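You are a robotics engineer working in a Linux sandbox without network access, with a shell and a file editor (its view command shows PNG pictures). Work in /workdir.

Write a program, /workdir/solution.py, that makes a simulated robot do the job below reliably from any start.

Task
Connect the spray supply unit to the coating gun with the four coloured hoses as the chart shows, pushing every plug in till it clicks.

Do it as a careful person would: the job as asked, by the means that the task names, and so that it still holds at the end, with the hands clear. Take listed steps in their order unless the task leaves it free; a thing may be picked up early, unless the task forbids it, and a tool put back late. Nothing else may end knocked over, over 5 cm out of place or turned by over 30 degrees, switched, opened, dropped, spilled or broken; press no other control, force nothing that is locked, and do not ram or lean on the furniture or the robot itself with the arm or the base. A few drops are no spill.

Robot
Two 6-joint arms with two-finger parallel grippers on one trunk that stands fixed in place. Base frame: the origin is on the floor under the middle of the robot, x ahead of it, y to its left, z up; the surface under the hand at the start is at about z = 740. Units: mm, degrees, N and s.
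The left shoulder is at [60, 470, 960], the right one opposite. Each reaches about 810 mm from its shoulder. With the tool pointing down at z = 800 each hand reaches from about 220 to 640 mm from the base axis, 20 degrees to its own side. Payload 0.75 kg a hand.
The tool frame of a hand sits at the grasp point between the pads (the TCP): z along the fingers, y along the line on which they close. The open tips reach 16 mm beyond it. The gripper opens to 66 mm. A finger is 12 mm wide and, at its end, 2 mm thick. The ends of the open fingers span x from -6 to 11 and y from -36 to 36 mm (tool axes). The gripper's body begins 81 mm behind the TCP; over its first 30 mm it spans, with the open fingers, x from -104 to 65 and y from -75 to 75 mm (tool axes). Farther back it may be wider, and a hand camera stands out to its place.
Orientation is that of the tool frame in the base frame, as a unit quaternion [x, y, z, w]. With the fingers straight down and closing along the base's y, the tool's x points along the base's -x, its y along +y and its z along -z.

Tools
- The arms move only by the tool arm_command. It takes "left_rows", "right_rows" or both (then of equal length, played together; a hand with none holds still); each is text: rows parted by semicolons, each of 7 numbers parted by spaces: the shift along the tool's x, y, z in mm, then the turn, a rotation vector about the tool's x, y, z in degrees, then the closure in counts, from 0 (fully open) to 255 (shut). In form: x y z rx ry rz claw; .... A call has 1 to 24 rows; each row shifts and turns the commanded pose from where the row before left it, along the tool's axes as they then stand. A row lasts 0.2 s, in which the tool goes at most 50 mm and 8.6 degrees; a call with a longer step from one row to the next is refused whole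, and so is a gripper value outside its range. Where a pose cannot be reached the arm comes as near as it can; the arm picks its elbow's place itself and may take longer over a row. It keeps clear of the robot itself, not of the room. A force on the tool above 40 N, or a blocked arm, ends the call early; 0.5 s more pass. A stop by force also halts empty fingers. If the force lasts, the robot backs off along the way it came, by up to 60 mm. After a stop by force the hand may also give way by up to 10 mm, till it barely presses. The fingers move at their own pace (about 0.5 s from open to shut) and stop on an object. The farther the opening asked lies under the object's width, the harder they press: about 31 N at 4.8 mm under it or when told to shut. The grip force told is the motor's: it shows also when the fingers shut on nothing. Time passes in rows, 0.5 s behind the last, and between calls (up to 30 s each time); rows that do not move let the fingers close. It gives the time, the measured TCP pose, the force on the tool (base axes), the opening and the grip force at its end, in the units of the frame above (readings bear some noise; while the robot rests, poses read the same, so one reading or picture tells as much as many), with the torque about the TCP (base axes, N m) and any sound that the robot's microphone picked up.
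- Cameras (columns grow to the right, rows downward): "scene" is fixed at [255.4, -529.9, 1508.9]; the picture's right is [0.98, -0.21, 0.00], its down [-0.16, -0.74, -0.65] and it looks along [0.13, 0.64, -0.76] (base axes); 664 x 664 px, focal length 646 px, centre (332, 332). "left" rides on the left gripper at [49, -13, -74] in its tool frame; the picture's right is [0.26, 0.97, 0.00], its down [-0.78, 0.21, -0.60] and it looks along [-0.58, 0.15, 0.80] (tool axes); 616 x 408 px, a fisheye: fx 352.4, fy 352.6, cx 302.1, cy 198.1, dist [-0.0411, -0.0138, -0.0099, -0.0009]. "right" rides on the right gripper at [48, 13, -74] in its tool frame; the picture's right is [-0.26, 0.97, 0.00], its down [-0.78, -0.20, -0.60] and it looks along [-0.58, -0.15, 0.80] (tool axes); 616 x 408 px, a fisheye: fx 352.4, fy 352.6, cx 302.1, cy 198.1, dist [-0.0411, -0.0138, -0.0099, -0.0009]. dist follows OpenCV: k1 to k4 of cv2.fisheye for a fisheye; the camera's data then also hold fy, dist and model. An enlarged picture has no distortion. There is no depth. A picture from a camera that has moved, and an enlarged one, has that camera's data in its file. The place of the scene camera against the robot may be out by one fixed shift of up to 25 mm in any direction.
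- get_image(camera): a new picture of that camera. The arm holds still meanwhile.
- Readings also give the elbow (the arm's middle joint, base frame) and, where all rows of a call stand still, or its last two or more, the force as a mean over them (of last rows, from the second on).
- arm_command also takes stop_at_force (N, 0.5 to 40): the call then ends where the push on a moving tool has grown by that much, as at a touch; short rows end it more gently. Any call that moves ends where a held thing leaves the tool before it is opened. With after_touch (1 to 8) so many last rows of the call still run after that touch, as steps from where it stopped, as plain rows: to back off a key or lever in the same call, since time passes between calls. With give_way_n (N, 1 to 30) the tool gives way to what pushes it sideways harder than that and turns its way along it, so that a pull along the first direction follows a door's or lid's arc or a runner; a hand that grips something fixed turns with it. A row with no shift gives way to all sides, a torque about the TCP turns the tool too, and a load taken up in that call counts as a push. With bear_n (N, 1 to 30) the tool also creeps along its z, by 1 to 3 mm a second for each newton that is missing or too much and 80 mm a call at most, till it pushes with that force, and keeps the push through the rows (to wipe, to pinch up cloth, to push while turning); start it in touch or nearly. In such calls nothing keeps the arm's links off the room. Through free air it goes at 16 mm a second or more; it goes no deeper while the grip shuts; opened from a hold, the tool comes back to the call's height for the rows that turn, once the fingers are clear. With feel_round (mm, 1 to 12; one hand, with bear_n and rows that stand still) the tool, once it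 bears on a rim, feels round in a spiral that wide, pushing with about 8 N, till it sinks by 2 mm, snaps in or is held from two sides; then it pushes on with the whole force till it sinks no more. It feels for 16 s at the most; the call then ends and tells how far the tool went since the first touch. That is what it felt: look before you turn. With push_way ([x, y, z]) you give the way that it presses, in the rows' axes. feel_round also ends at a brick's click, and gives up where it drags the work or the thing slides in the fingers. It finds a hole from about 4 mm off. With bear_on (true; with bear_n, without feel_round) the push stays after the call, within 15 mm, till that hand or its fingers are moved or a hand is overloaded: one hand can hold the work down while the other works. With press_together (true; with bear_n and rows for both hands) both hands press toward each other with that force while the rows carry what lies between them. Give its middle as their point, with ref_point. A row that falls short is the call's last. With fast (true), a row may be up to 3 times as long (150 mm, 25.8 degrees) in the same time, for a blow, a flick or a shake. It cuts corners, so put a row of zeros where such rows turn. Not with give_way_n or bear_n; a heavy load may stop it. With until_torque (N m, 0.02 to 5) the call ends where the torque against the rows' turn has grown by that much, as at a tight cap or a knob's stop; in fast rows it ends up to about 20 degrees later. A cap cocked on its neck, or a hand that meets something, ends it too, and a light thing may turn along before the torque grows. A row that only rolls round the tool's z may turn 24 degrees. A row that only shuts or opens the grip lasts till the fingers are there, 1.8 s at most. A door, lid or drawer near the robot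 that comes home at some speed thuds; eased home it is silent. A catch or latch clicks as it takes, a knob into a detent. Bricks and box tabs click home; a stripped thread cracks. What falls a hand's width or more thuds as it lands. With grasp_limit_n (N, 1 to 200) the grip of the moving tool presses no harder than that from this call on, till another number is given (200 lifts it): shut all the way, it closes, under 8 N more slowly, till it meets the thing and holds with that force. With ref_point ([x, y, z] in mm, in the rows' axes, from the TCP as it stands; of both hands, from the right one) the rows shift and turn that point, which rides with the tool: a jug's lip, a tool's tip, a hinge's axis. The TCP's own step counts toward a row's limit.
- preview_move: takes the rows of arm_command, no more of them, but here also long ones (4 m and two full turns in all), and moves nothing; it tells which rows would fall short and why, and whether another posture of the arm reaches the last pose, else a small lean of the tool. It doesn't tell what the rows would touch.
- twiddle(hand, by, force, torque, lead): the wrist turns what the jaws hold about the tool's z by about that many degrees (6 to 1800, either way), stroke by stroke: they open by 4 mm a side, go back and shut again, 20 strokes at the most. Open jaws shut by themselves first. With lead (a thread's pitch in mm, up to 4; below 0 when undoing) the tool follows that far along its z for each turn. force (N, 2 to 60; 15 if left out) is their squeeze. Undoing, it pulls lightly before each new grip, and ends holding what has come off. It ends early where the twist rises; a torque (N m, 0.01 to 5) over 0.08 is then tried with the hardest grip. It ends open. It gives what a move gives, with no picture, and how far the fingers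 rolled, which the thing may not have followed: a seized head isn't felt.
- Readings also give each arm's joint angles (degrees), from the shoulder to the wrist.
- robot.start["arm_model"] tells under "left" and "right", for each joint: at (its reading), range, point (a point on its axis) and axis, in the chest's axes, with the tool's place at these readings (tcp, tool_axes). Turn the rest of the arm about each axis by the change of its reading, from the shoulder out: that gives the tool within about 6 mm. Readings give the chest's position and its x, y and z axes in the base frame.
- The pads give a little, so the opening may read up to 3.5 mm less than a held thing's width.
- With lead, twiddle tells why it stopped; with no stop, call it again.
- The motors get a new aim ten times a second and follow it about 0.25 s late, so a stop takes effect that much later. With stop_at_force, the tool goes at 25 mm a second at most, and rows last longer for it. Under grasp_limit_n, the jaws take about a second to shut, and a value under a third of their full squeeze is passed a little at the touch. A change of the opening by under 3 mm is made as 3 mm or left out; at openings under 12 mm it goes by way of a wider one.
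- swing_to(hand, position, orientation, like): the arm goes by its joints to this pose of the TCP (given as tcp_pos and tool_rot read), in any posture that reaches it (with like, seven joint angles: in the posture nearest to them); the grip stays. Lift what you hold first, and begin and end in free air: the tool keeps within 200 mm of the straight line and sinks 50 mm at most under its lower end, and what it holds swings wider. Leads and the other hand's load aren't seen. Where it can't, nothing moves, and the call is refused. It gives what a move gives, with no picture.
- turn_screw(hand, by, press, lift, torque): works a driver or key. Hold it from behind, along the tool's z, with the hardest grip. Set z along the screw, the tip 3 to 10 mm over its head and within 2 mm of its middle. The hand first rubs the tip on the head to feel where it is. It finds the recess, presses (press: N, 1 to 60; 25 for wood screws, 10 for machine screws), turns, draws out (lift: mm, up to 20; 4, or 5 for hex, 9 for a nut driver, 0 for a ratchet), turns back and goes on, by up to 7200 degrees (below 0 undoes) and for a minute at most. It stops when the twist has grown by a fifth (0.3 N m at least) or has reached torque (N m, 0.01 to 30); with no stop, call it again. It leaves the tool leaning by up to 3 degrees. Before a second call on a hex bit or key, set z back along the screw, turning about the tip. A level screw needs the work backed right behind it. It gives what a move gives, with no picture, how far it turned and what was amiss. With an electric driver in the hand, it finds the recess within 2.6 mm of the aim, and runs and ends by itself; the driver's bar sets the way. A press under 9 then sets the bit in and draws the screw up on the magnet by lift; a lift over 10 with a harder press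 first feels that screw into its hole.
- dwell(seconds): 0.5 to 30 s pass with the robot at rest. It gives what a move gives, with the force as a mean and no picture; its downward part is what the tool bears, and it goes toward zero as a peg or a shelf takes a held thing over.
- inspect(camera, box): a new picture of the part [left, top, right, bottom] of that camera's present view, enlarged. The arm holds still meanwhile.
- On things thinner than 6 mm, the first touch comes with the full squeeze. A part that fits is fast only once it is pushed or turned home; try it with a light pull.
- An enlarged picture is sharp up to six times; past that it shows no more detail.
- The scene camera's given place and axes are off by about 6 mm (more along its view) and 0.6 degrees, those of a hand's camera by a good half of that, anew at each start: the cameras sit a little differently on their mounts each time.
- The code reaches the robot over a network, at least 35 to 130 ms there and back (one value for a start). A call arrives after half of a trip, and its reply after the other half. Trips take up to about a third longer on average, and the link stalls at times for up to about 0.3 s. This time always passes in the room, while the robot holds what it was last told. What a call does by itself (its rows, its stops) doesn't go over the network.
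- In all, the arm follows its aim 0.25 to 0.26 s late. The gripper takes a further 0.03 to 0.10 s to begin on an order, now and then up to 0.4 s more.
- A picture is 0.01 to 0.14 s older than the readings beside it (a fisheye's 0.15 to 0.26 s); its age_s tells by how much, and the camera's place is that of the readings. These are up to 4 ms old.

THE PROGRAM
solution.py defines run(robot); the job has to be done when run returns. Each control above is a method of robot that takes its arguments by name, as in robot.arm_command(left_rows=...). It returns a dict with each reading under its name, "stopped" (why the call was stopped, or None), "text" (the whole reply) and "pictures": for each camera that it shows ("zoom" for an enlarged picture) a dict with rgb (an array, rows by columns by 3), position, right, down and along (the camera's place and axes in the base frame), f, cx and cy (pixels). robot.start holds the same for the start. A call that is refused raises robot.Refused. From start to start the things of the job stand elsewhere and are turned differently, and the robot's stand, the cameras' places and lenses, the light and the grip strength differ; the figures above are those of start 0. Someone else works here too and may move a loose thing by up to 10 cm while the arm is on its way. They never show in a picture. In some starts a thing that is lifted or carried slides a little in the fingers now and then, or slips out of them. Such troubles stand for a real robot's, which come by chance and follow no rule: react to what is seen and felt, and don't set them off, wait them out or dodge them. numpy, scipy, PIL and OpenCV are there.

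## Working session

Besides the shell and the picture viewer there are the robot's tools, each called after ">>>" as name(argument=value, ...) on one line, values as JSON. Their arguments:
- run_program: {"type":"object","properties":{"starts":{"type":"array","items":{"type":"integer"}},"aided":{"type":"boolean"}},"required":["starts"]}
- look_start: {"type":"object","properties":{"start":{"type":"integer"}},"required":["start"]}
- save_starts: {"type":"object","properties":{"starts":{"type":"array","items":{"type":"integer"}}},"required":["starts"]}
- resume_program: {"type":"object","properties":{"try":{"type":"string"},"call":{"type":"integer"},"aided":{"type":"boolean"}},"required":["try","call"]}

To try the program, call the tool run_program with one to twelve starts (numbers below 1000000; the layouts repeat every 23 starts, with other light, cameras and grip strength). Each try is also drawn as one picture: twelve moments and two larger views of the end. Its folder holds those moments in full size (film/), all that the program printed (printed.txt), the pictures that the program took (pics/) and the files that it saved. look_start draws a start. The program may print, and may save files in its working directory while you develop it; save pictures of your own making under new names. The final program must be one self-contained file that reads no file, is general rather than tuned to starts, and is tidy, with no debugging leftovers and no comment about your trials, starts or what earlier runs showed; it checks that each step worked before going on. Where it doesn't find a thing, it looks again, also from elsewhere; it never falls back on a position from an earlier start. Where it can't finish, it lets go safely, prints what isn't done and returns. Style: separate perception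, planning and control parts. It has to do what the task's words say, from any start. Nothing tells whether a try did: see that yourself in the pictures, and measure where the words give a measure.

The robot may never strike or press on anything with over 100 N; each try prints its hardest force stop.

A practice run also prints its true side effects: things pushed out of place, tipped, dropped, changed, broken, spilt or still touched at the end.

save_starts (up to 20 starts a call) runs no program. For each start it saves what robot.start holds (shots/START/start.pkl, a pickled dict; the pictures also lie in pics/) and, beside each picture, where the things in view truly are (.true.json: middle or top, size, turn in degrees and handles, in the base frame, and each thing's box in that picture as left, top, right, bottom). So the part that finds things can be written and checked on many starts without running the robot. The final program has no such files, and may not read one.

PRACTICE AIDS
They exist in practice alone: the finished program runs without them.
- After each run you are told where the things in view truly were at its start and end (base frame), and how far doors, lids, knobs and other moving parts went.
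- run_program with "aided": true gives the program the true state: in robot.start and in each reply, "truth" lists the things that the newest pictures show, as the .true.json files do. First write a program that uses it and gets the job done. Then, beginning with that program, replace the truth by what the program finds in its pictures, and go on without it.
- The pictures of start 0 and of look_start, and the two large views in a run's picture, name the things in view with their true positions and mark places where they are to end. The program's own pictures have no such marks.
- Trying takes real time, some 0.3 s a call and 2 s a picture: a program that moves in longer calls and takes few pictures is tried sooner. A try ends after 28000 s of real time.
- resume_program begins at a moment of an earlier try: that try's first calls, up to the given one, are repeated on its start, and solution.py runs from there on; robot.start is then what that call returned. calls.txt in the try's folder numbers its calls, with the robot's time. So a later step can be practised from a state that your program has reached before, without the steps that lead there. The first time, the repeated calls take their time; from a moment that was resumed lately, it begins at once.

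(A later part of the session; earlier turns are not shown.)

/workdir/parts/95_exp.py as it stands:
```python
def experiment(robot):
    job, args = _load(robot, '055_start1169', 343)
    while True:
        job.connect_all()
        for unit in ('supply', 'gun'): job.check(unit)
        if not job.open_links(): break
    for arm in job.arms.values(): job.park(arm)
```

```bash
cd /workdir && cat parts/40_job.py
```

```text
class Job:
    """The steps of the job, from finding the units to checking the plugs."""
    MOST_TRIES = 10
    # The force in N and the lean (see plugging_pose) of each push, till the plug clicks.
    PUSHES = ((17, (0, 0)), (20, (0, 0)), (20, (2, 0)), (20, (0, 2)), (20, (0, -2)), (20, (-2, 0)), (24, (0, 0)))
    # The catch takes a little before the plug is right home; these follow while it seems so far short of its seat.
    LAST_PUSHES = ((12, (0, 0), 0.0), (16, (2, 0), 1.5))

    def __init__(self, robot):
        self.robot = robot
        self.bench = Bench(robot.start)
        self.arms = {side: Arm(robot, side, self.bench) for side in ('left', 'right')}
        self.parked = set()
        self.links = []

    # ----- The room that the arms share

    def boxes(self):
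        return self.bench.boxes() + [plug_box(link.socket) for link in self.links if link.done]

    def park(self, arm):
        if arm.side not in self.parked:
            arm.travel(Pose(np.array([270, 500 * arm.chain.outward, 990.0]), tool_axes(0, 0)), self.boxes())
            self.parked.add(arm.side)

    def use(self, side):
        """The arm on this side, with the other one out of its way."""
        self.park(self.arms['left' if side == 'right' else 'right'])
        self.parked.discard(side)
        return self.arms[side]

    def look_at(self, side, target, distance, ways):
        """A picture of the target, from the first of these ways that the arm reaches; or None."""
        hand = viewpoint(self.arms[side].chain, self.arms[side].mount, target, distance, ways, self.boxes())
        if hand is None:
            return None
        try:
            arm = self.use(side)
            arm.asked_opening = FULL_OPENING
            arm.travel(hand, self.boxes())
        except Setback as setback:
            print(f'On the way to a picture, {setback}')
            return None
        return arm.look()

    def overlook(self, target, distance, pitch):
        """A picture of the target from the front, by the handier arm if it can take one; or None."""
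        sides = sorted(self.arms, key=lambda side: (np.linalg.norm(self.arms[side].chain.shoulder - target)
                                                    + 120 * (side in self.parked)))
        views = (self.look_at(side, target, distance, inward(self.arms[side].chain, pitch)) for side in sides)
        return next(filter(None, views), None)

    # ----- Finding things

    def find_unit(self, side, unit):
        """Finds the unit's sockets from above and from the front, which also shows how the hand truly lies."""
        arm = self.arms[side]
        row = socket_row(arm.find_fingers(self.robot.start['pictures'][side]), unit)
        first = np.array([480, 230 if unit == 'supply' else 0, SOCKET_Z])
        targets = [first + shift * Y_AXIS for shift in (0, 110, -110, 220, -220, 55, -55, 165, -165, 0)]
        for target in targets:
            view = self.look_at(side, row.mean(0) if len(row) else target, 340, inward(arm.chain, 0))
            view = view and arm.find_fingers(view.picture)
            seen, row = len(row), [] if view is None else socket_row(view, unit)
            if len(row) == 4:
                self.bench.add_rings(side, view, unit, range(4), sharpened(view, row, unit))
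                return self.calibrate(side, unit)
            if len(row) < seen:
                row = []
        raise Setback(f'the sockets of the {unit} unit were not found')

    def calibrate(self, side, unit):
        """Sights the unit's sockets from several ways, which shows how the arm's joints truly stand."""
        for distance, pitch, yaws in ((215, 25, (0, 15, 30)), (240, 10, (60, 45, 30)), (240, 10, (-55, -40, -25, -10))):
            ways = inward(self.arms[side].chain, pitch, yaws)
            view = self.look_at(side, self.bench.socket(unit, 1.5), distance, ways)
            if view is not None:
                view = self.arms[side].find_fingers(view.picture)
                indices, rings = known_rings(view, self.bench.socket(unit, np.arange(4)))
                if len(rings) > 1:
                    self.bench.add_rings(side, view, unit, indices, sharpened(view, rings, unit))

    def read_labels(self, side, unit):
        """Pictures of the labels above the unit's sockets."""
        arm, labels = self.arms[side], {}
        areas = np.array([label_points(self.bench.socket(unit, index), unit) for index in range(4)])
        for aside in (15, 60, -60, 110, -110):
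            target = self.bench.socket(unit, 1.5) + [0, aside * arm.chain.outward, 20]
            if self.look_at(side, target, 310, inward(arm.chain, 20)):
                view = arm.look(areas.reshape(-1, 3))
                for index, area in enumerate(areas):
                    if view.shows(area).mean() > 0.98:
                        labels.setdefault(index, printed(view, area))
            if len(labels) == len(areas):
                return [labels[index] for index in sorted(labels)]
        raise Setback(f'the labels of the {unit} unit could not be read')

    def read_chart(self, side, unit):
        """For each hose colour, the index of its socket on the unit."""
        labels = self.read_labels(side, unit)
        around = self.bench.socket(unit, 1.5) + [215, -25, 110]
        other = 'left' if side == 'right' else 'right'
        for distance, hand, aside in itertools.product((400, 460, 340), (side, other), (0, -80, 80)):
            arm, target = self.arms[hand], around + aside * Y_AXIS
            for _ in range(3):
                view = self.look_at(hand, target, distance, inward(arm.chain, 12))
                fields = view and chart_fields(view, unit, around)
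                if not fields:
                    break
                points = np.reshape(list(fields.values()), (-1, 3))
                if len(fields) == len(VIVID) and (column := read_column(arm.look(points), fields, labels)):
                    return column
                target = points.mean(0) - 20 * OUTWARD[unit] * Y_AXIS  # the bars have to show, too
        raise Setback(f'the chart could not be read for the {unit} unit')

    def may_lie_at(self, view, colour, places):
        """Which of these places lie over the working area, and do not show the colour's plug that is home."""
        middle = min(x for x, _ in self.bench.middles.values()) - 120
        home = [plug_box(link.socket, 9) for link in self.links if link.colour == colour and link.done]
        return (np.abs(places[:, 0] - middle) < 190) & view.shows(view.at_height(view.project(places), TABLE), home)

    def note_plugs(self, view, links):
        """Gives each plug in the view to the open link of its colour that expects one nearest to it."""
        for colour in {link.colour for link in links}:
            ends = [link for link in self.links if link.colour == colour and not link.done]
            found = find_plugs(view, colour, self.boxes(), partial(self.may_lie_at, view, colour),
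                               any(end.lost for end in ends))
            for end in ends:
                found += find_in_socket(view, colour, end.socket, self.boxes()) if end.tries else []
            for plug, _ in sorted(found, key=lambda each: each[1]):
                link = min(ends, key=lambda end: np.linalg.norm(end.place - plug.p))
                if link in links:
                    link.plug = plug
        for link in links:
            link.place = link.place if link.plug is None else link.plug.p

    def table_targets(self, beyond):
        """Places along the table in front of the units, up to so far beyond the middles of their rows of sockets."""
        (face, left), (_, right) = self.bench.middles['supply'], self.bench.middles['gun']
        return [np.array([face - 110, y, TABLE]) for y in np.arange(right - beyond, left + beyond, 115)]

    def overview(self):
        """Looks along the hoses, for their plugs and for which hose lies across which."""
        for target in self.table_targets(175):
            view = self.overlook(target, 330, -18)
            if view is not None:
                self.note_plugs(view, [link for link in self.links if link.plug is None])
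                for upper, lower, y in crossings(view, target, self.boxes()):
                    for link, top in itertools.product(self.links, repeat=2):
                        if ((top.colour, link.colour) == (upper, lower) and top.unit == link.unit
                                and link.beyond(y * Y_AXIS) > -60):
                            link.under.add(top)

    def survey(self, links):
        """Looks over the table till the plugs of these links are found, the likeliest places first."""
        for pitch, beyond in ((-18, 275), (0, 335)):
            targets = self.table_targets(beyond)
            while targets and (missing := [link for link in links if link.plug is None]):
                gaps = [min(abs(link.place[1] - y) for link in missing) for _, y, _ in targets]
                view = self.overlook(targets.pop(np.argmin(gaps)), 330, pitch)
                if view is not None:
                    self.note_plugs(view, missing)

    # ----- Taking a plug

    def plan(self, link, obstacles, only_shift):
        """How to take the link's plug: to plug it in, or else to lay it in a better place."""
        boxes, plans = self.boxes(), []
        for arm in self.arms.values():
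            plans += [] if only_shift else plugging_plans(arm.chain, link.plug, obstacles, link.socket, boxes)
            plans += shifting_plans(arm.chain, link.plug, obstacles, boxes)
        variety = np.random.default_rng(link.tries).uniform(0, 2 * (link.tries - link.shifts - 1), len(plans))
        detour = 9 + 6 * link.shifts
        costs = {plan: plan.cost + extra + 2 * (plan.side in self.parked) + (0 if plan.plugs_in else detour)
                 for plan, extra in zip(plans, variety)}
        while costs:
            plan = min(costs, key=lambda each: costs[each] + link.handicaps[each.side])
            del costs[plan]
            arm, above = self.arms[plan.side], backed(plan.hand, 70)
            if arm.chain.reaches(plan.hand) and arm.chain.reaches(above):
                if plan.side in self.parked or arm.can_go(above, backed(plan.hand, -4)):
                    return plan
                link.handicaps[plan.side] += 1.5
        raise Setback('there is no way to take the plug')

    def examine(self, link, plan):
        """Measures the link's plug from above, with the hand that is to take it. Returns the picture."""
        view = self.look_at(plan.side, link.plug.p, 195, downward(self.arms[plan.side].chain.angles(plan.hand)[0]))
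        if view is None:
            link.handicaps[plan.side] += 10
            raise Setback('the plug cannot be seen from close by')
        self.note_plugs(view, [link])
        close_up = self.arms[plan.side].look(round_plug(link.plug, 20))
        self.measure(close_up, link, [3, 3, 1.5, 6, 5])
        for top in self.neighbours(link):
            if top not in link.pinned_by and lies_on(close_up, top.colour, link.plug):
                link.pinned_by.add(top)
                raise Setback(f'the {top.colour} hose lies on the plug and has to go first')
        return view

    def measure(self, view, link, spread):
        """Sharpens what is known of the plug's pose, if its outline is clear. A hose may hide much of its colour."""
        plug, support, match = fit_loose_plug(view, link.colour, link.plug, spread, self.bench.boxes(), link.aloft)
        if support > 0.45 and match > (0.15 if support > 0.55 else 0.3):
            link.plug, link.place = plug, plug.p
        elif best_match(view, link.colour, link.plug, [1.5, 1.5, 1, 2, 2, 0.1])[1] < 0.35:
            link.plug = None
            raise Setback('the plug is not where it was expected')

    def take_hold(self, arm, link, grasp):
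        """Shuts the fingers on the plug. Returns the hand's pose in the plug's frame."""
        arm.asked_opening, hand = grasp.opening, grasp.on(link.plug)
        arm.move(*route(arm.chain, arm.pose, backed(hand, 70), grasp.opening + 10, self.boxes()), backed(hand, 36))
        self.measure(arm.look(round_plug(link.plug, 20)), link, [3, 3, 2.5, 2.5, 3])
        hand = grasp.on(link.plug)
        arm.reach(backed(hand, 18), 2.0)
        arm.reach(backed(hand, grasp.rise), 2.2)
        if grasp.rise > 0.8:
            arm.grip(grasp.width + 1)
            arm.move(hand)
        grip = replace(grasp, skew=0, pitch=grasp.pitch - link.plug.tilt, roll=0).hand
        link.plug = None
        arm.grip(0)
        self.check_hold(arm, grasp.on_hose)
        return grip

    def pick(self, arm, link, grasp, slide):
        """Takes the plug, slides it free and lifts it. Returns the hand's pose in the plug's frame."""
        stuck = link.in_socket
        grip = self.take_hold(arm, link, grasp)
        if stuck:
            self.pull_out(arm, grip)
        else:
            free = arm.pose.shifted(slide + 8 * Z_AXIS)
            if slide.any() and clearance(stacked([free]), grasp.width, self.boxes()) > 4 and arm.chain.reaches(free):
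                arm.move(arm.pose.shifted(8 * Z_AXIS), free, stride=10.0)
            arm.move(backed(arm.pose, 55))
            arm.anchor()
        self.check_hold(arm, grasp.on_hose)
        return grip

    @staticmethod
    def check_hold(arm, on_hose=False):
        low, high = (2.5, 9) if on_hose else (12, 19.5)
        if not low < arm.opening < high:
            raise Setback(f'the fingers are {arm.opening:.0f} mm apart, so they do not hold the plug')

    def held(self, view, link, grip):
        """The hand's pose in the frame of the plug that it holds, as the view shows it."""
        fits = []
        for pitch in (0, 15, -15, 30, -30):
            prior = (view.hand @ grip.inverse()).varied([0, 0, 0, 0, pitch, 0])
            fits.append(fit_plug(view, link.colour, prior, [4, 0.7, 3, 3, 8]))
            if fits[-1][1] > 0.56:
                break
        plug, support, _ = max(fits, key=lambda fit: fit[1] + 0.2 * fit[2])
        if support < 0.42:
            raise Setback('the plug has moved too far in the fingers')
        return rolled_to(plug, -view.hand.R[:, 2]).inverse() @ view.hand

    def put_down(self, arm, link, spot, grasp):
        hand = backed(spot @ grasp.upright, 4)
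        arm.travel(backed(hand, 30), self.boxes())
        arm.reach(hand, 3.0)
        link.place = spot.p
        self.let_go(arm, grasp.opening)

    def let_go(self, arm, opening):
        arm.grip(opening)
        arm.move(backed(arm.pose, 70))
        arm.anchor()

    # ----- Plugging in

    def sight(self, arm, link, socket, grip, within):
        """A picture of the held plug before its socket, the hold on the plug, and a test for what the plug hides."""
        self.check_hold(arm)
        around = socket + grid([0], [-1, 1], [-1, 1]) * (within + 13)
        view = arm.look(np.vstack([around, round_plug(arm.pose @ grip.inverse(), 5)]))
        grip = self.held(view, link, grip)
        return view, grip, behind_plug(view, view.hand @ grip.inverse())

    def find_socket(self, arm, link, grip, roll):
        """Carries the plug to its socket. Returns the socket's place and the hold on the plug, from one picture."""
        expected = link.socket
        below = 0.7 * max(arm.chain.angles(grip)[1] - 24, 0)  # the flatter the fingers lie, the more the plug hides
        middle = abs(arm.mount.p[1]) - 6  # the camera looks between the fingers from one side
        for aside in (middle, middle + 9, middle - 10):
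            arm.travel(plugging_pose(grip, expected - [0, aside * arm.chain.outward, below], roll, 45), self.boxes())
            view, grip, hidden = self.sight(arm, link, expected, grip, 16)
            for guess in find_rings(view, expected, (26, 26), hidden):
                socket, support = fit_ring(view, guess, RING_RADIUS[link.unit], [6, 6, 6], hidden)
                if support > 0.3 and np.abs(guess - expected).max() <= 16:
                    return socket, grip
        raise Setback('the socket was not seen')

    def choose_roll(self, arm, link, grip):
        roll, cost = best_roll(arm.chain, grip, link.socket, self.boxes())
        if cost > 26 or grip.local(np.zeros(3))[2] > TIP_Z + 1.5 or arm.chain.angles(grip)[1] > 50:
            raise Setback('the plug lies badly in the fingers')
        return roll

    def plug_in(self, arm, link, grip):
        grip = self.held(arm.look(round_plug(arm.pose @ grip.inverse(), 8)), link, grip)
        roll = self.choose_roll(arm, link, grip)
        socket, grip = self.find_socket(arm, link, grip, roll)
        for _ in range(3):
            arm.move(plugging_pose(grip, socket, roll, 28), stride=10.0)
            view, grip, hidden = self.sight(arm, link, socket, grip, 6)
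            self.choose_roll(arm, link, grip)
            ring, support = max((fit_ring(view, socket + shift, RING_RADIUS[link.unit], [3, 6, 6], hidden)
                                 for shift in grid([0], [0, -2, 2], [0, -2, 2])), key=lambda fit: fit[1])
            socket = ring if support > 0.35 else socket
            if self.push_home(arm, grip, socket, roll):
                link.done, link.place = True, link.socket
                return self.let_go(arm, 26)
            self.check_hold(arm)
            self.pull_out(arm, grip)
            arm.move(plugging_pose(grip, socket, roll, 45))
            arm.anchor()
        raise Setback('the plug did not click in')

    def push_home(self, arm, grip, socket, roll):
        """Sets the plug's tip into the socket and pushes, wiggling it if need be. Returns whether it clicked."""
        plug, socket = grip.local(np.zeros(3)), socket + 0.8 * Z_AXIS  # the hand sinks as it goes in

        def short():
            return socket[0] - SEAT - arm.pose.place(plug)[0]

        for stops in ((15,), (38, 15), (38, 15)):  # a new run-up lets the joints settle anew
            arm.move(*(plugging_pose(grip, socket, roll, by) for by in stops), stride=5.0)
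            if np.linalg.norm((arm.pose.place(plug) - socket)[1:]) < 2.2:
                break
        arm.move(plugging_pose(grip, socket, roll, 6.5), stride=3.0)
        arm.sounds.clear()
        if short() > 10:
            arm.push(plugging_pose(grip, socket, roll, 5), plug, 6)
        for force, lean in self.PUSHES:
            if arm.heard('snap') or not -1 < short() < 10:
                break
            arm.push(plugging_pose(grip, socket, roll, 2, lean), plug, force)
        for force, lean, slack in self.LAST_PUSHES:
            if arm.heard('snap') and short() > slack:
                arm.push(plugging_pose(grip, socket, roll, 0, lean), plug, force)
        return arm.heard('snap')

    def press_again(self, arm, link, grasp):
        """Pushes in a plug that stands out of its socket. The last check shows whether it has gone home."""
        link.pressed = True
        plug = self.take_hold(arm, link, grasp).local(np.zeros(3))
        home = arm.pose.shifted(3 * X_AXIS)
        for force in (14, 20):
            arm.push(home, plug, force)
        link.done, link.place = True, link.socket
        self.let_go(arm, grasp.opening)

    @staticmethod
    def pull_out(arm, grip):
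        """Draws the held plug straight out of the socket."""
        out = arm.pose.shifted(-20 * X_AXIS)
        for force in (2, 10, 18, 26):
            arm.push(out, grip.local(np.zeros(3)), -force)
            if arm.pose.p[0] < out.p[0] + 10:
                return
        raise Setback('the plug sticks in the socket')

    # ----- The whole job

    def prepare(self, link, only_shift):
        """Finds the link's plug, and settles on a plan with the hand that has looked at it last.

        Returns the plan, that hand's picture and what lies round the plug.
        """
        self.survey([link])
        if link.plug is None:
            link.lost = True
            raise Setback('the plug was not found')
        plan = self.plan(link, np.zeros((0, 3)), only_shift)
        for _ in range(3):
            side, view = plan.side, self.examine(link, plan)
            obstacles = clutter(view, link.colour, link.plug, self.boxes())
            plan = self.plan(link, obstacles, only_shift)
            if plan.side == side:
                return plan, view, obstacles
        raise Setback('neither hand can take the plug')

    def connect(self, link, only_shift):
        """Takes the link's plug, and plugs it in or lays it in a better place.

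        With only_shift, that is where it can rest while others are plugged in. If a loose hose leaves the fingers
        no room beside the plug, that hose is laid aside instead.
        """
        link.tries += 1
        plan, view, obstacles = self.prepare(link, only_shift)
        for beside in self.neighbours(link) if plan.cost > 10 and not only_shift else ():
            if beside.shifts < 2 and lies_on(view, beside.colour, link.plug, margin=4):
                return self.connect(beside, only_shift=True)
        arm = self.arms[plan.side]
        least = max(link.beyond(link.rest), link.beyond(link.place)) - 20 if only_shift else 60
        if not plan.plugs_in:
            link.shifts += 1
            table = link.socket * [1, 1, 0] + [-110, link.outward * max(least, link.beyond(link.place)), TABLE]
            view = self.look_at(plan.side, table, 330, inward(arm.chain, -18)) or view
        spot = plan_spot(self.bench.chains.values(), arm.chain, link, plan.grasp, least, view, self.boxes())
        if spot is None and not plan.plugs_in:
            link.handicaps[plan.side] += 3
            raise Setback('there is no better place for the plug')
        spot = spot or lying([*link.place[:2], TABLE + HEX_RADIUS], link.plug.heading)
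        try:
            if link.in_socket and plan.plugs_in and not link.pressed:
                return self.press_again(arm, link, plan.grasp)
            grip = self.pick(arm, link, plan.grasp, slide_free(link.plug, plan.grasp, obstacles))
            if plan.plugs_in:
                self.plug_in(arm, link, grip)
            else:
                self.put_down(arm, link, spot, plan.grasp)
                link.plug = spot
        except Setback:
            self.recover(arm, link, spot, plan.grasp)
            raise
        finally:
            link.drag_other()

    def recover(self, arm, link, spot, grasp):
        """Lays down what the hand holds, and takes the hand up."""
        if arm.asked_opening == 0 and arm.opening > 2 and arm.pose.p[2] > TABLE + 35:
            with suppress(Setback):
                arm.move(arm.pose.shifted(-np.clip(arm.pose.p[0] - link.socket[0] + 50, 0, 40) * X_AXIS))
                return self.put_down(arm, link, spot, grasp)
        if not link.done:
            link.place = np.array([*arm.pose.p[:2], TABLE])
        self.let_go(arm, grasp.opening)

    def lay_out(self, columns):
        """Makes the links from the chart's columns, which give for each unit and colour the index of a socket."""
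        for colour in columns['supply']:
            ends = [Link(colour, unit, column[colour], self.bench.socket(unit, column[colour]),
                         self.bench.socket(unit, 1.5) + [-110, 130 * OUTWARD[unit], -50])
                    for unit, column in columns.items()]
            ends[0].other, ends[1].other = ends[::-1]
            self.links += ends

    def open_links(self):
        return [link for link in self.links if not link.done and link.tries < self.MOST_TRIES]

    def neighbours(self, link):
        return [each for each in self.open_links() if each.unit == link.unit and each is not link]

    def connect_all(self):
        while links := self.open_links():
            self.survey([link for link in links if link.other.done and not link.lost])
            link = min(links, key=lambda each: lateness(each, self.links))
            only_shift = link.other in links and link.other.exposed and link.other.tries < 3
            link = link.other if only_shift else link
            try:
                self.connect(link, only_shift)
                if link.done and link.other.done:
                    for each in self.open_links():
                        each.plug = None
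                    self.survey(self.open_links())
            except Setback as setback:
                print(f'{link}: {setback}')

    def check(self, unit):
        """Looks whether the unit's plugs are still home. One that two pictures show standing out is open again."""
        plugged = [link for link in self.links if link.done and link.unit == unit]
        doubts = dict.fromkeys(plugged, 0)
        for pitch, aside in ((0, 0), (10, 50), (10, -50), (-10, 0)):
            view = doubts and self.overlook(self.bench.socket(unit, 1.5) + [-SEAT, aside, 0], 270, pitch)
            if view:
                arm = next(arm for side, arm in self.arms.items() if side not in self.parked)
                gaps = {link: stand_out(arm.look(round_plug(seated(link.socket), 14)), link.colour, link.socket,
                                        self.bench.boxes()) for link in plugged}
                usual = np.median([gap for gap in gaps.values() if np.isfinite(gap)] or [0])
                excess = {link: gaps[link] - usual - (2.7 if link.pressed else 1.5) for link in doubts}
                doubts = {link: count + (excess[link] > 0) for link, count in doubts.items()
                          if excess[link] > 0 or np.isnan(excess[link])}
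        for link in (link for link, count in doubts.items() if count >= 2):
            print(f'{link}: the plug is no longer home')
            link.done, link.plug = False, None

    def work(self):
        columns = {}
        for side, unit in (('left', 'supply'), ('right', 'gun')):
            self.find_unit(side, unit)
            columns[unit] = self.read_chart(side, unit)
        self.lay_out(columns)
        self.overview()
        self.survey(self.links)
        while self.open_links():
            self.connect_all()
            for unit in columns:
                self.check(unit)


def run(robot):
    job = Job(robot)
    try:
        job.work()
    except Setback as setback:
        print(f'The job is not done: {setback}')
    for arm in job.arms.values():
        with suppress(Setback):
            job.park(arm)
    for link in job.links:
        if not link.done:
            print(f'Not done: {link}')
```

```bash
cd /workdir && mv parts/95_exp.py tmp/95_exp.py.bak && dev/mk.sh && cat parts/90_dev.py && cp -r parts tmp/parts_058
```

```text
2111 solution.py


# ---- development hooks
import pickle, time, traceback, os
np.set_printoptions(suppress=True, precision=1, linewidth=200)
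_log = open('log.txt', 'w', buffering=1)
_S = dict(n=0, truth=None, t=0, calls=0)
def LOG(*a): print('%5.1f #%d' % (_S['t'], _S['calls']), *a, file=_log)
def _dots(im, uv, col=(255, 0, 255), r=1.2):
    for u in np.reshape(uv, (-1, 2)):
        if np.abs(u).max() < 5000: cv2.circle(im, (int(round(u[0] * 16)), int(round(u[1] * 16))), int(r * 16), col, -1, cv2.LINE_AA, 4)
    return im
def _im(v):
    if '_dbg' not in v.picture:
        v.picture['_dbg'] = v.picture['rgb'][..., ::-1].copy()
    return v.picture['_dbg']
def _save(v): cv2.imwrite('v%03d.jpg' % v.picture.get('_n', 0), _im(v)[::-1, ::-1])
def _tr(v, colour, p):
    t = v.picture.get('_truth')
    if isinstance(t, dict): t = t.get('things', t)
    c = [o for o in t or [] if o['name'] == colour + ' hose plug']
    if not c: return ''
    o = min(c, key=lambda o: np.linalg.norm(np.array(o['centre']) - p))
    return 'TRUE %s yaw %s tilt %s ERR %s' % (o['centre'], o['yaw'] + 90, o['tilt'], p - o['centre'])
def _wrap(owner, name, after=None, before=None):
    get = owner.__getitem__ if isinstance(owner, dict) else lambda n: getattr(owner, n)
    f = get(name)
    def g(*a, **k):
        if before: before(*a, **k)
        r = f(*a, **k)
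        if after: after(r, *a, **k)
        return r
    if isinstance(owner, dict): owner[name] = g
    else: setattr(owner, name, g)
def _plug(r, v, colour, prior, *a):
    p, su, ma = r; loc = v.hand.inverse() @ p
    LOG('  fit_plug v%d' % v.picture.get('_n', 0), colour, p.p, 'head %.1f tilt %.1f' % (p.heading, np.degrees(np.arcsin(p.R[2, 0]))), 'moved', p.p - prior.p, 'inhand', loc.p, 'pitch %.1f sup %.2f match %.2f' % (np.degrees(np.arcsin(loc.R[2, 0])), su, ma), _tr(v, colour, p.p))
    _dots(_im(v), v.project(p.place(plug_outline(v, p)[:, :3]))); _save(v)
def _plugs(r, v, colour, *a):
    for p, m in r:
        LOG('  found v%d' % v.picture.get('_n', 0), colour, p.p, 'head %.0f match %.2f' % (p.heading, m), _tr(v, colour, p.p))
        _dots(_im(v), v.project(p.place(np.array([[x, 0, 0.] for x in (0, 10, 20, 25, 30)]))), (0, 255, 255))
    _save(v)
def _ring(r, v, guess, radius, spread, *a):
    if spread[0] == 6: LOG('  fit_ring v%d' % v.picture.get('_n', 0), r[0], 'guess', guess, 'sup %.2f' % r[1])
    v.picture['_sup'] = max(v.picture.get('_sup', 0), r[1]); _S['sup'] = v.picture['_sup']
    if spread[0] < 6 and r[1] < v.picture['_sup']: return
    _dots(_im(v), v.project(arc(r[0], radius, Y_AXIS, Z_AXIS, np.arange(0, 360, 15))[:, :3]), (255, 0, 0)); _save(v)
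def _rings(r, v, *a):
    _dots(_im(v), v.project(r), (0, 255, 0), 2); _save(v)
def _clut(r, v, *a):
    _dots(_im(v), v.project(r), (0, 128, 255), .6); _save(v)
_G = globals()
_wrap(_G, 'fit_plug', _plug); _wrap(_G, 'find_plugs', _plugs); _wrap(_G, 'fit_ring', _ring); _wrap(_G, 'find_rings', _rings); _wrap(_G, 'clutter', _clut)
_wrap(_G, 'socket_row', lambda r, v, u: LOG('  row', u, np.reshape(r, (-1, 3))[:, :2].ravel()))
_wrap(_G, 'measure_mount', lambda r, v: LOG('  mount', r.p))
_wrap(_G, 'find_in_socket', _plugs); _wrap(_G, 'stand_out', lambda r, v, c, s, *a: LOG('  stand_out', c, '%.1f' % r))
_wrap(_G, 'likeness', lambda r, *a: _S.setdefault('lk', []).append(round(float(r), 2))); _wrap(_G, 'read_column', lambda r, *a: LOG('  column', r and {k: int(v) for k, v in r.items()}, _S.pop('lk')))
_wrap(_G, 'chart_fields', lambda r, *a: LOG('  fields', [(c, p.mean((0, 1))) for c, p in r.items()]))
_wrap(_G, 'plan_spot', lambda r, *a: LOG('  spot', r and (r.p, r.heading)))
_wrap(Bench, 'add_rings', lambda r, b, *a: LOG('  bench', b.middles, a[0], a[3], 'off', b.chains[a[0]].given.rest - b.chains[a[0]].rest, (b.chains[a[0]].given.tool.inverse() @ b.chains[a[0]].tool).p))
def _mv(r, arm, *stops, **k):
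    g = stops[-1]
    LOG(' ', arm.side[0], 'move', g.p, arm.chain.angles(g), 'err', arm.pose.p - g.p, turn_of(arm.pose.R @ g.R.T), 'F', arm.force, 'open', arm.opening)
_wrap(Arm, 'move', _mv)
def _push(r, arm, g, pt, f):
    q = arm.chain.solve(g, arm.joints)[0]; h = _S.get('home') or g
    LOG(' ', arm.side[0], 'push', f, 'off', arm.pose.p - h.p, turn_of(arm.pose.R @ h.R.T), 'dq', np.round(10 * (arm.joints - q)), 'F', arm.force, arm.sounds, arm.stopped or '')
_wrap(Arm, 'push', _push)
_wrap(Arm, 'can_go', lambda r, arm, *s: r or LOG('  CANNOT GO', arm.side, s[-1].p, arm.chain.angles(s[-1]), _S['text'][:230]))
_raw = open('raw.txt', 'w', buffering=1)
def _take(r, arm, reply):
    if not hasattr(arm, 'command'): return
    c = arm.chain.given.solve(arm.command, arm.joints)[0]; sl = arm.chain.forward(arm.joints)[1]
    arm.tau = sl.T @ np.r_[arm.force / 1000, np.array(reply[arm.side + '_moment']) / Chain.HAND_LENGTH]
    arm.dq = c - arm.joints
    _raw.write(' '.join([str(_S['calls']), '01'[arm.side == 'right'], '01'[bool(arm.stopped)]] + ['%.3f' % x for x in (*arm.joints, *arm.dq, *arm.tau, *arm.force)]) + '\n')
_wrap(Arm, 'take_in', _take)
_wrap(Arm, 'grip', lambda r, arm, o: LOG(' ', arm.side[0], 'grip', o, arm.opening))
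_wrap(Arm, 'relax', lambda r, arm: LOG(' ', arm.side[0], 'relax', arm.pose.p, arm.force))
def _look(v, arm, *a):
    v.picture['_cast'] = v.cast
    pickle.dump(({k: x for k, x in v.picture.items() if k not in ('_dbg', 'rgb')}, v.hand.p, v.hand.R, v.mount.p, v.mount.R, v.opening, arm.side, {k: m for k, m in arm.bench.middles.items()}), open('v%03d.pkl' % v.picture['_n'], 'wb'))
    cv2.imwrite('r%03d.png' % v.picture['_n'], v.picture['rgb'][..., ::-1]); _save(v)
_wrap(Arm, 'look', _look)
_wrap(Job, 'plan', lambda r, j, l, o, *a: LOG('  plan', r.side, r.grasp, 'cost %.1f' % r.cost, r.plugs_in, len(o)))
_wrap(Job, 'connect', before=lambda j, l, only_shift: LOG('CONNECT', l, l.tries + 1, 'PRESHIFT' * bool(only_shift)))
_wrap(_G, 'crossings', lambda r, *a: LOG('  crossings', r))
_wrap(_G, 'slide_free', lambda r, *a: r.any() and LOG('  SLIDE', r))
_wrap(Arm, 'anchor', before=lambda arm: _S.update(before=arm.read.p), after=lambda r, arm: np.linalg.norm(arm.read.p - _S['before']) > 2 and LOG('  anchor moved', arm.read.p - _S['before']))
_wrap(Job, 'push_home', before=lambda j, arm, grip, socket, roll: _S.update(home=plugging_pose(grip, socket, roll)) or LOG('  PUSH socket', socket, 'sup %.2f' % _S.get('sup', 0), 'vs bench', socket - min((l.socket for l in j.links), key=lambda s: np.linalg.norm(s - socket)), 'roll %.0f' % roll, 'grip', grip.p, arm.chain.angles(grip)))
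_print = print
class _Cut(BaseException): pass
def print(*a, **k):
    _print(*a, **k)
    if 'file' not in k:
        LOG('PRINT', *a); _S['prints'] = _S.get('prints', 0) + 1
def _enc(o):
    if isinstance(o, _Robot): return ('@robot',)
    if isinstance(o, Bench) and _S.get('inb'): return ('@bench',)
    if isinstance(o, View): return None
    if isinstance(o, Chain): return ('@chain', o.side, o.rest, o.tool.p, o.tool.R)
    if type(o).__name__ in _G and type(o) is _G[type(o).__name__] and type(o).__module__ == Pose.__module__:
        return ('@obj', type(o).__name__, {k: _enc(v) for k, v in o.__dict__.items() if k not in ('sightings', 'finger_views', 'mounts', 'other', 'under', 'pinned_by')})
    if isinstance(o, dict): return {k: _enc(v) for k, v in o.items()}
    if isinstance(o, list): return [_enc(v) for v in o]
    return o
def _dec(o, robot):
    if isinstance(o, tuple) and o and isinstance(o[0], str):
        if o[0] == '@robot': return robot
        if o[0] == '@chain':
            c = Chain(robot.start, o[1]).corrected(np.zeros(12)); c.rest = o[2]; c.tool = Pose(o[3], o[4]); return c
        if o[0] == '@obj':
            x = object.__new__(_G[o[1]]); x.__dict__.update({k: _dec(v, robot) for k, v in o[2].items()}); return x
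    if isinstance(o, dict): return {k: _dec(v, robot) for k, v in o.items()}
    if isinstance(o, list): return [_dec(v, robot) for v in o]
    return o
def _dump(name):
    def f(job, *a, **k):
        rel = [[[job.links.index(t) for t in s] for s in (l.under, l.pinned_by)] for l in job.links]
        pickle.dump((name, _enc(job), _enc([*a, *k.values()]), dict(_S, truth=None, home=None, rel=rel)), open('s%03d.pkl' % _S['calls'], 'wb'))
    return f
for _n in ('connect', 'push_home'): _wrap(Job, _n, before=_dump(_n))
def _load(robot, folder, call):
    name, job, args, S = pickle.load(open(f'/workdir/runs/{folder}/s{call:03d}.pkl', 'rb'))
    robot.start = pickle.load(open(f'/workdir/runs/{folder}/start.pkl', 'rb'))
    _S.update(calls=S['calls'], t=S['t'])
    job = _dec(job, robot); args = _dec(args, robot); job.bench.sightings = []
    for arm in job.arms.values(): arm.bench = job.bench
    for a, b in zip(job.links[::2], job.links[1::2]): a.other, b.other, a.under, b.under, a.pinned_by, b.pinned_by = b, a, set(), set(), set(), set()
    for l, r in zip(job.links, S.get('rel', [])): l.under, l.pinned_by = ({job.links[k] for k in s} for s in r)
    return job, [job.arms[a.side] if isinstance(a, Arm) else next(l for l in job.links if str(l) == str(a)) if isinstance(a, Link) else a for a in args]
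class _Robot:
    def __init__(s, r): s._r = r; s.start = r.start; s.Refused = r.Refused
    def __getattr__(s, name):
        def f(**k):
            if _S.get('prints', 0) >= MAXPRINT or time.time() - _S['t0'] > MAXTIME: raise _Cut()
            t = time.time()
            r = getattr(s._r, name)(**k); _S['calls'] += 1; _S['t'] = r.get('t', _S['t'])
            _T[name] = _T.get(name, np.zeros(2)) + [1, time.time() - t]
            for p in (r.get('pictures') or {}).values():
                p['_n'] = _S['calls']; p['_truth'] = r.get('truth')
            _S['text'] = r['text']; h = re.findall(r'heard: .*', r['text'])
            h += re.findall(r'out of reach.*', r['text']) if name == 'arm_command' else []
            if h or r.get('stopped'): LOG('   ', h, r.get('stopped'))
            return r
        return f
_run = run; _T = {}
MAXPRINT, MAXTIME = 12, 2600
def run(robot):
    _S['t0'] = time.time(); robot = _Robot(robot)
    try:
        if 'experiment' in _G: experiment(robot)
        else: _run(robot)
    except _Cut: _print('CUT')
    except Exception: _print(traceback.format_exc())
    if 'arm_model' in robot.start: pickle.dump({k: v for k, v in robot.start.items()}, open('start.pkl', 'wb'))
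    _print('real %.0f s from %s, sim %.0f s, %d calls' % (time.time() - _S['t0'], time.strftime('%H:%M:%S', time.gmtime(_S['t0'])), _S['t'], _S['calls']), _T)
```

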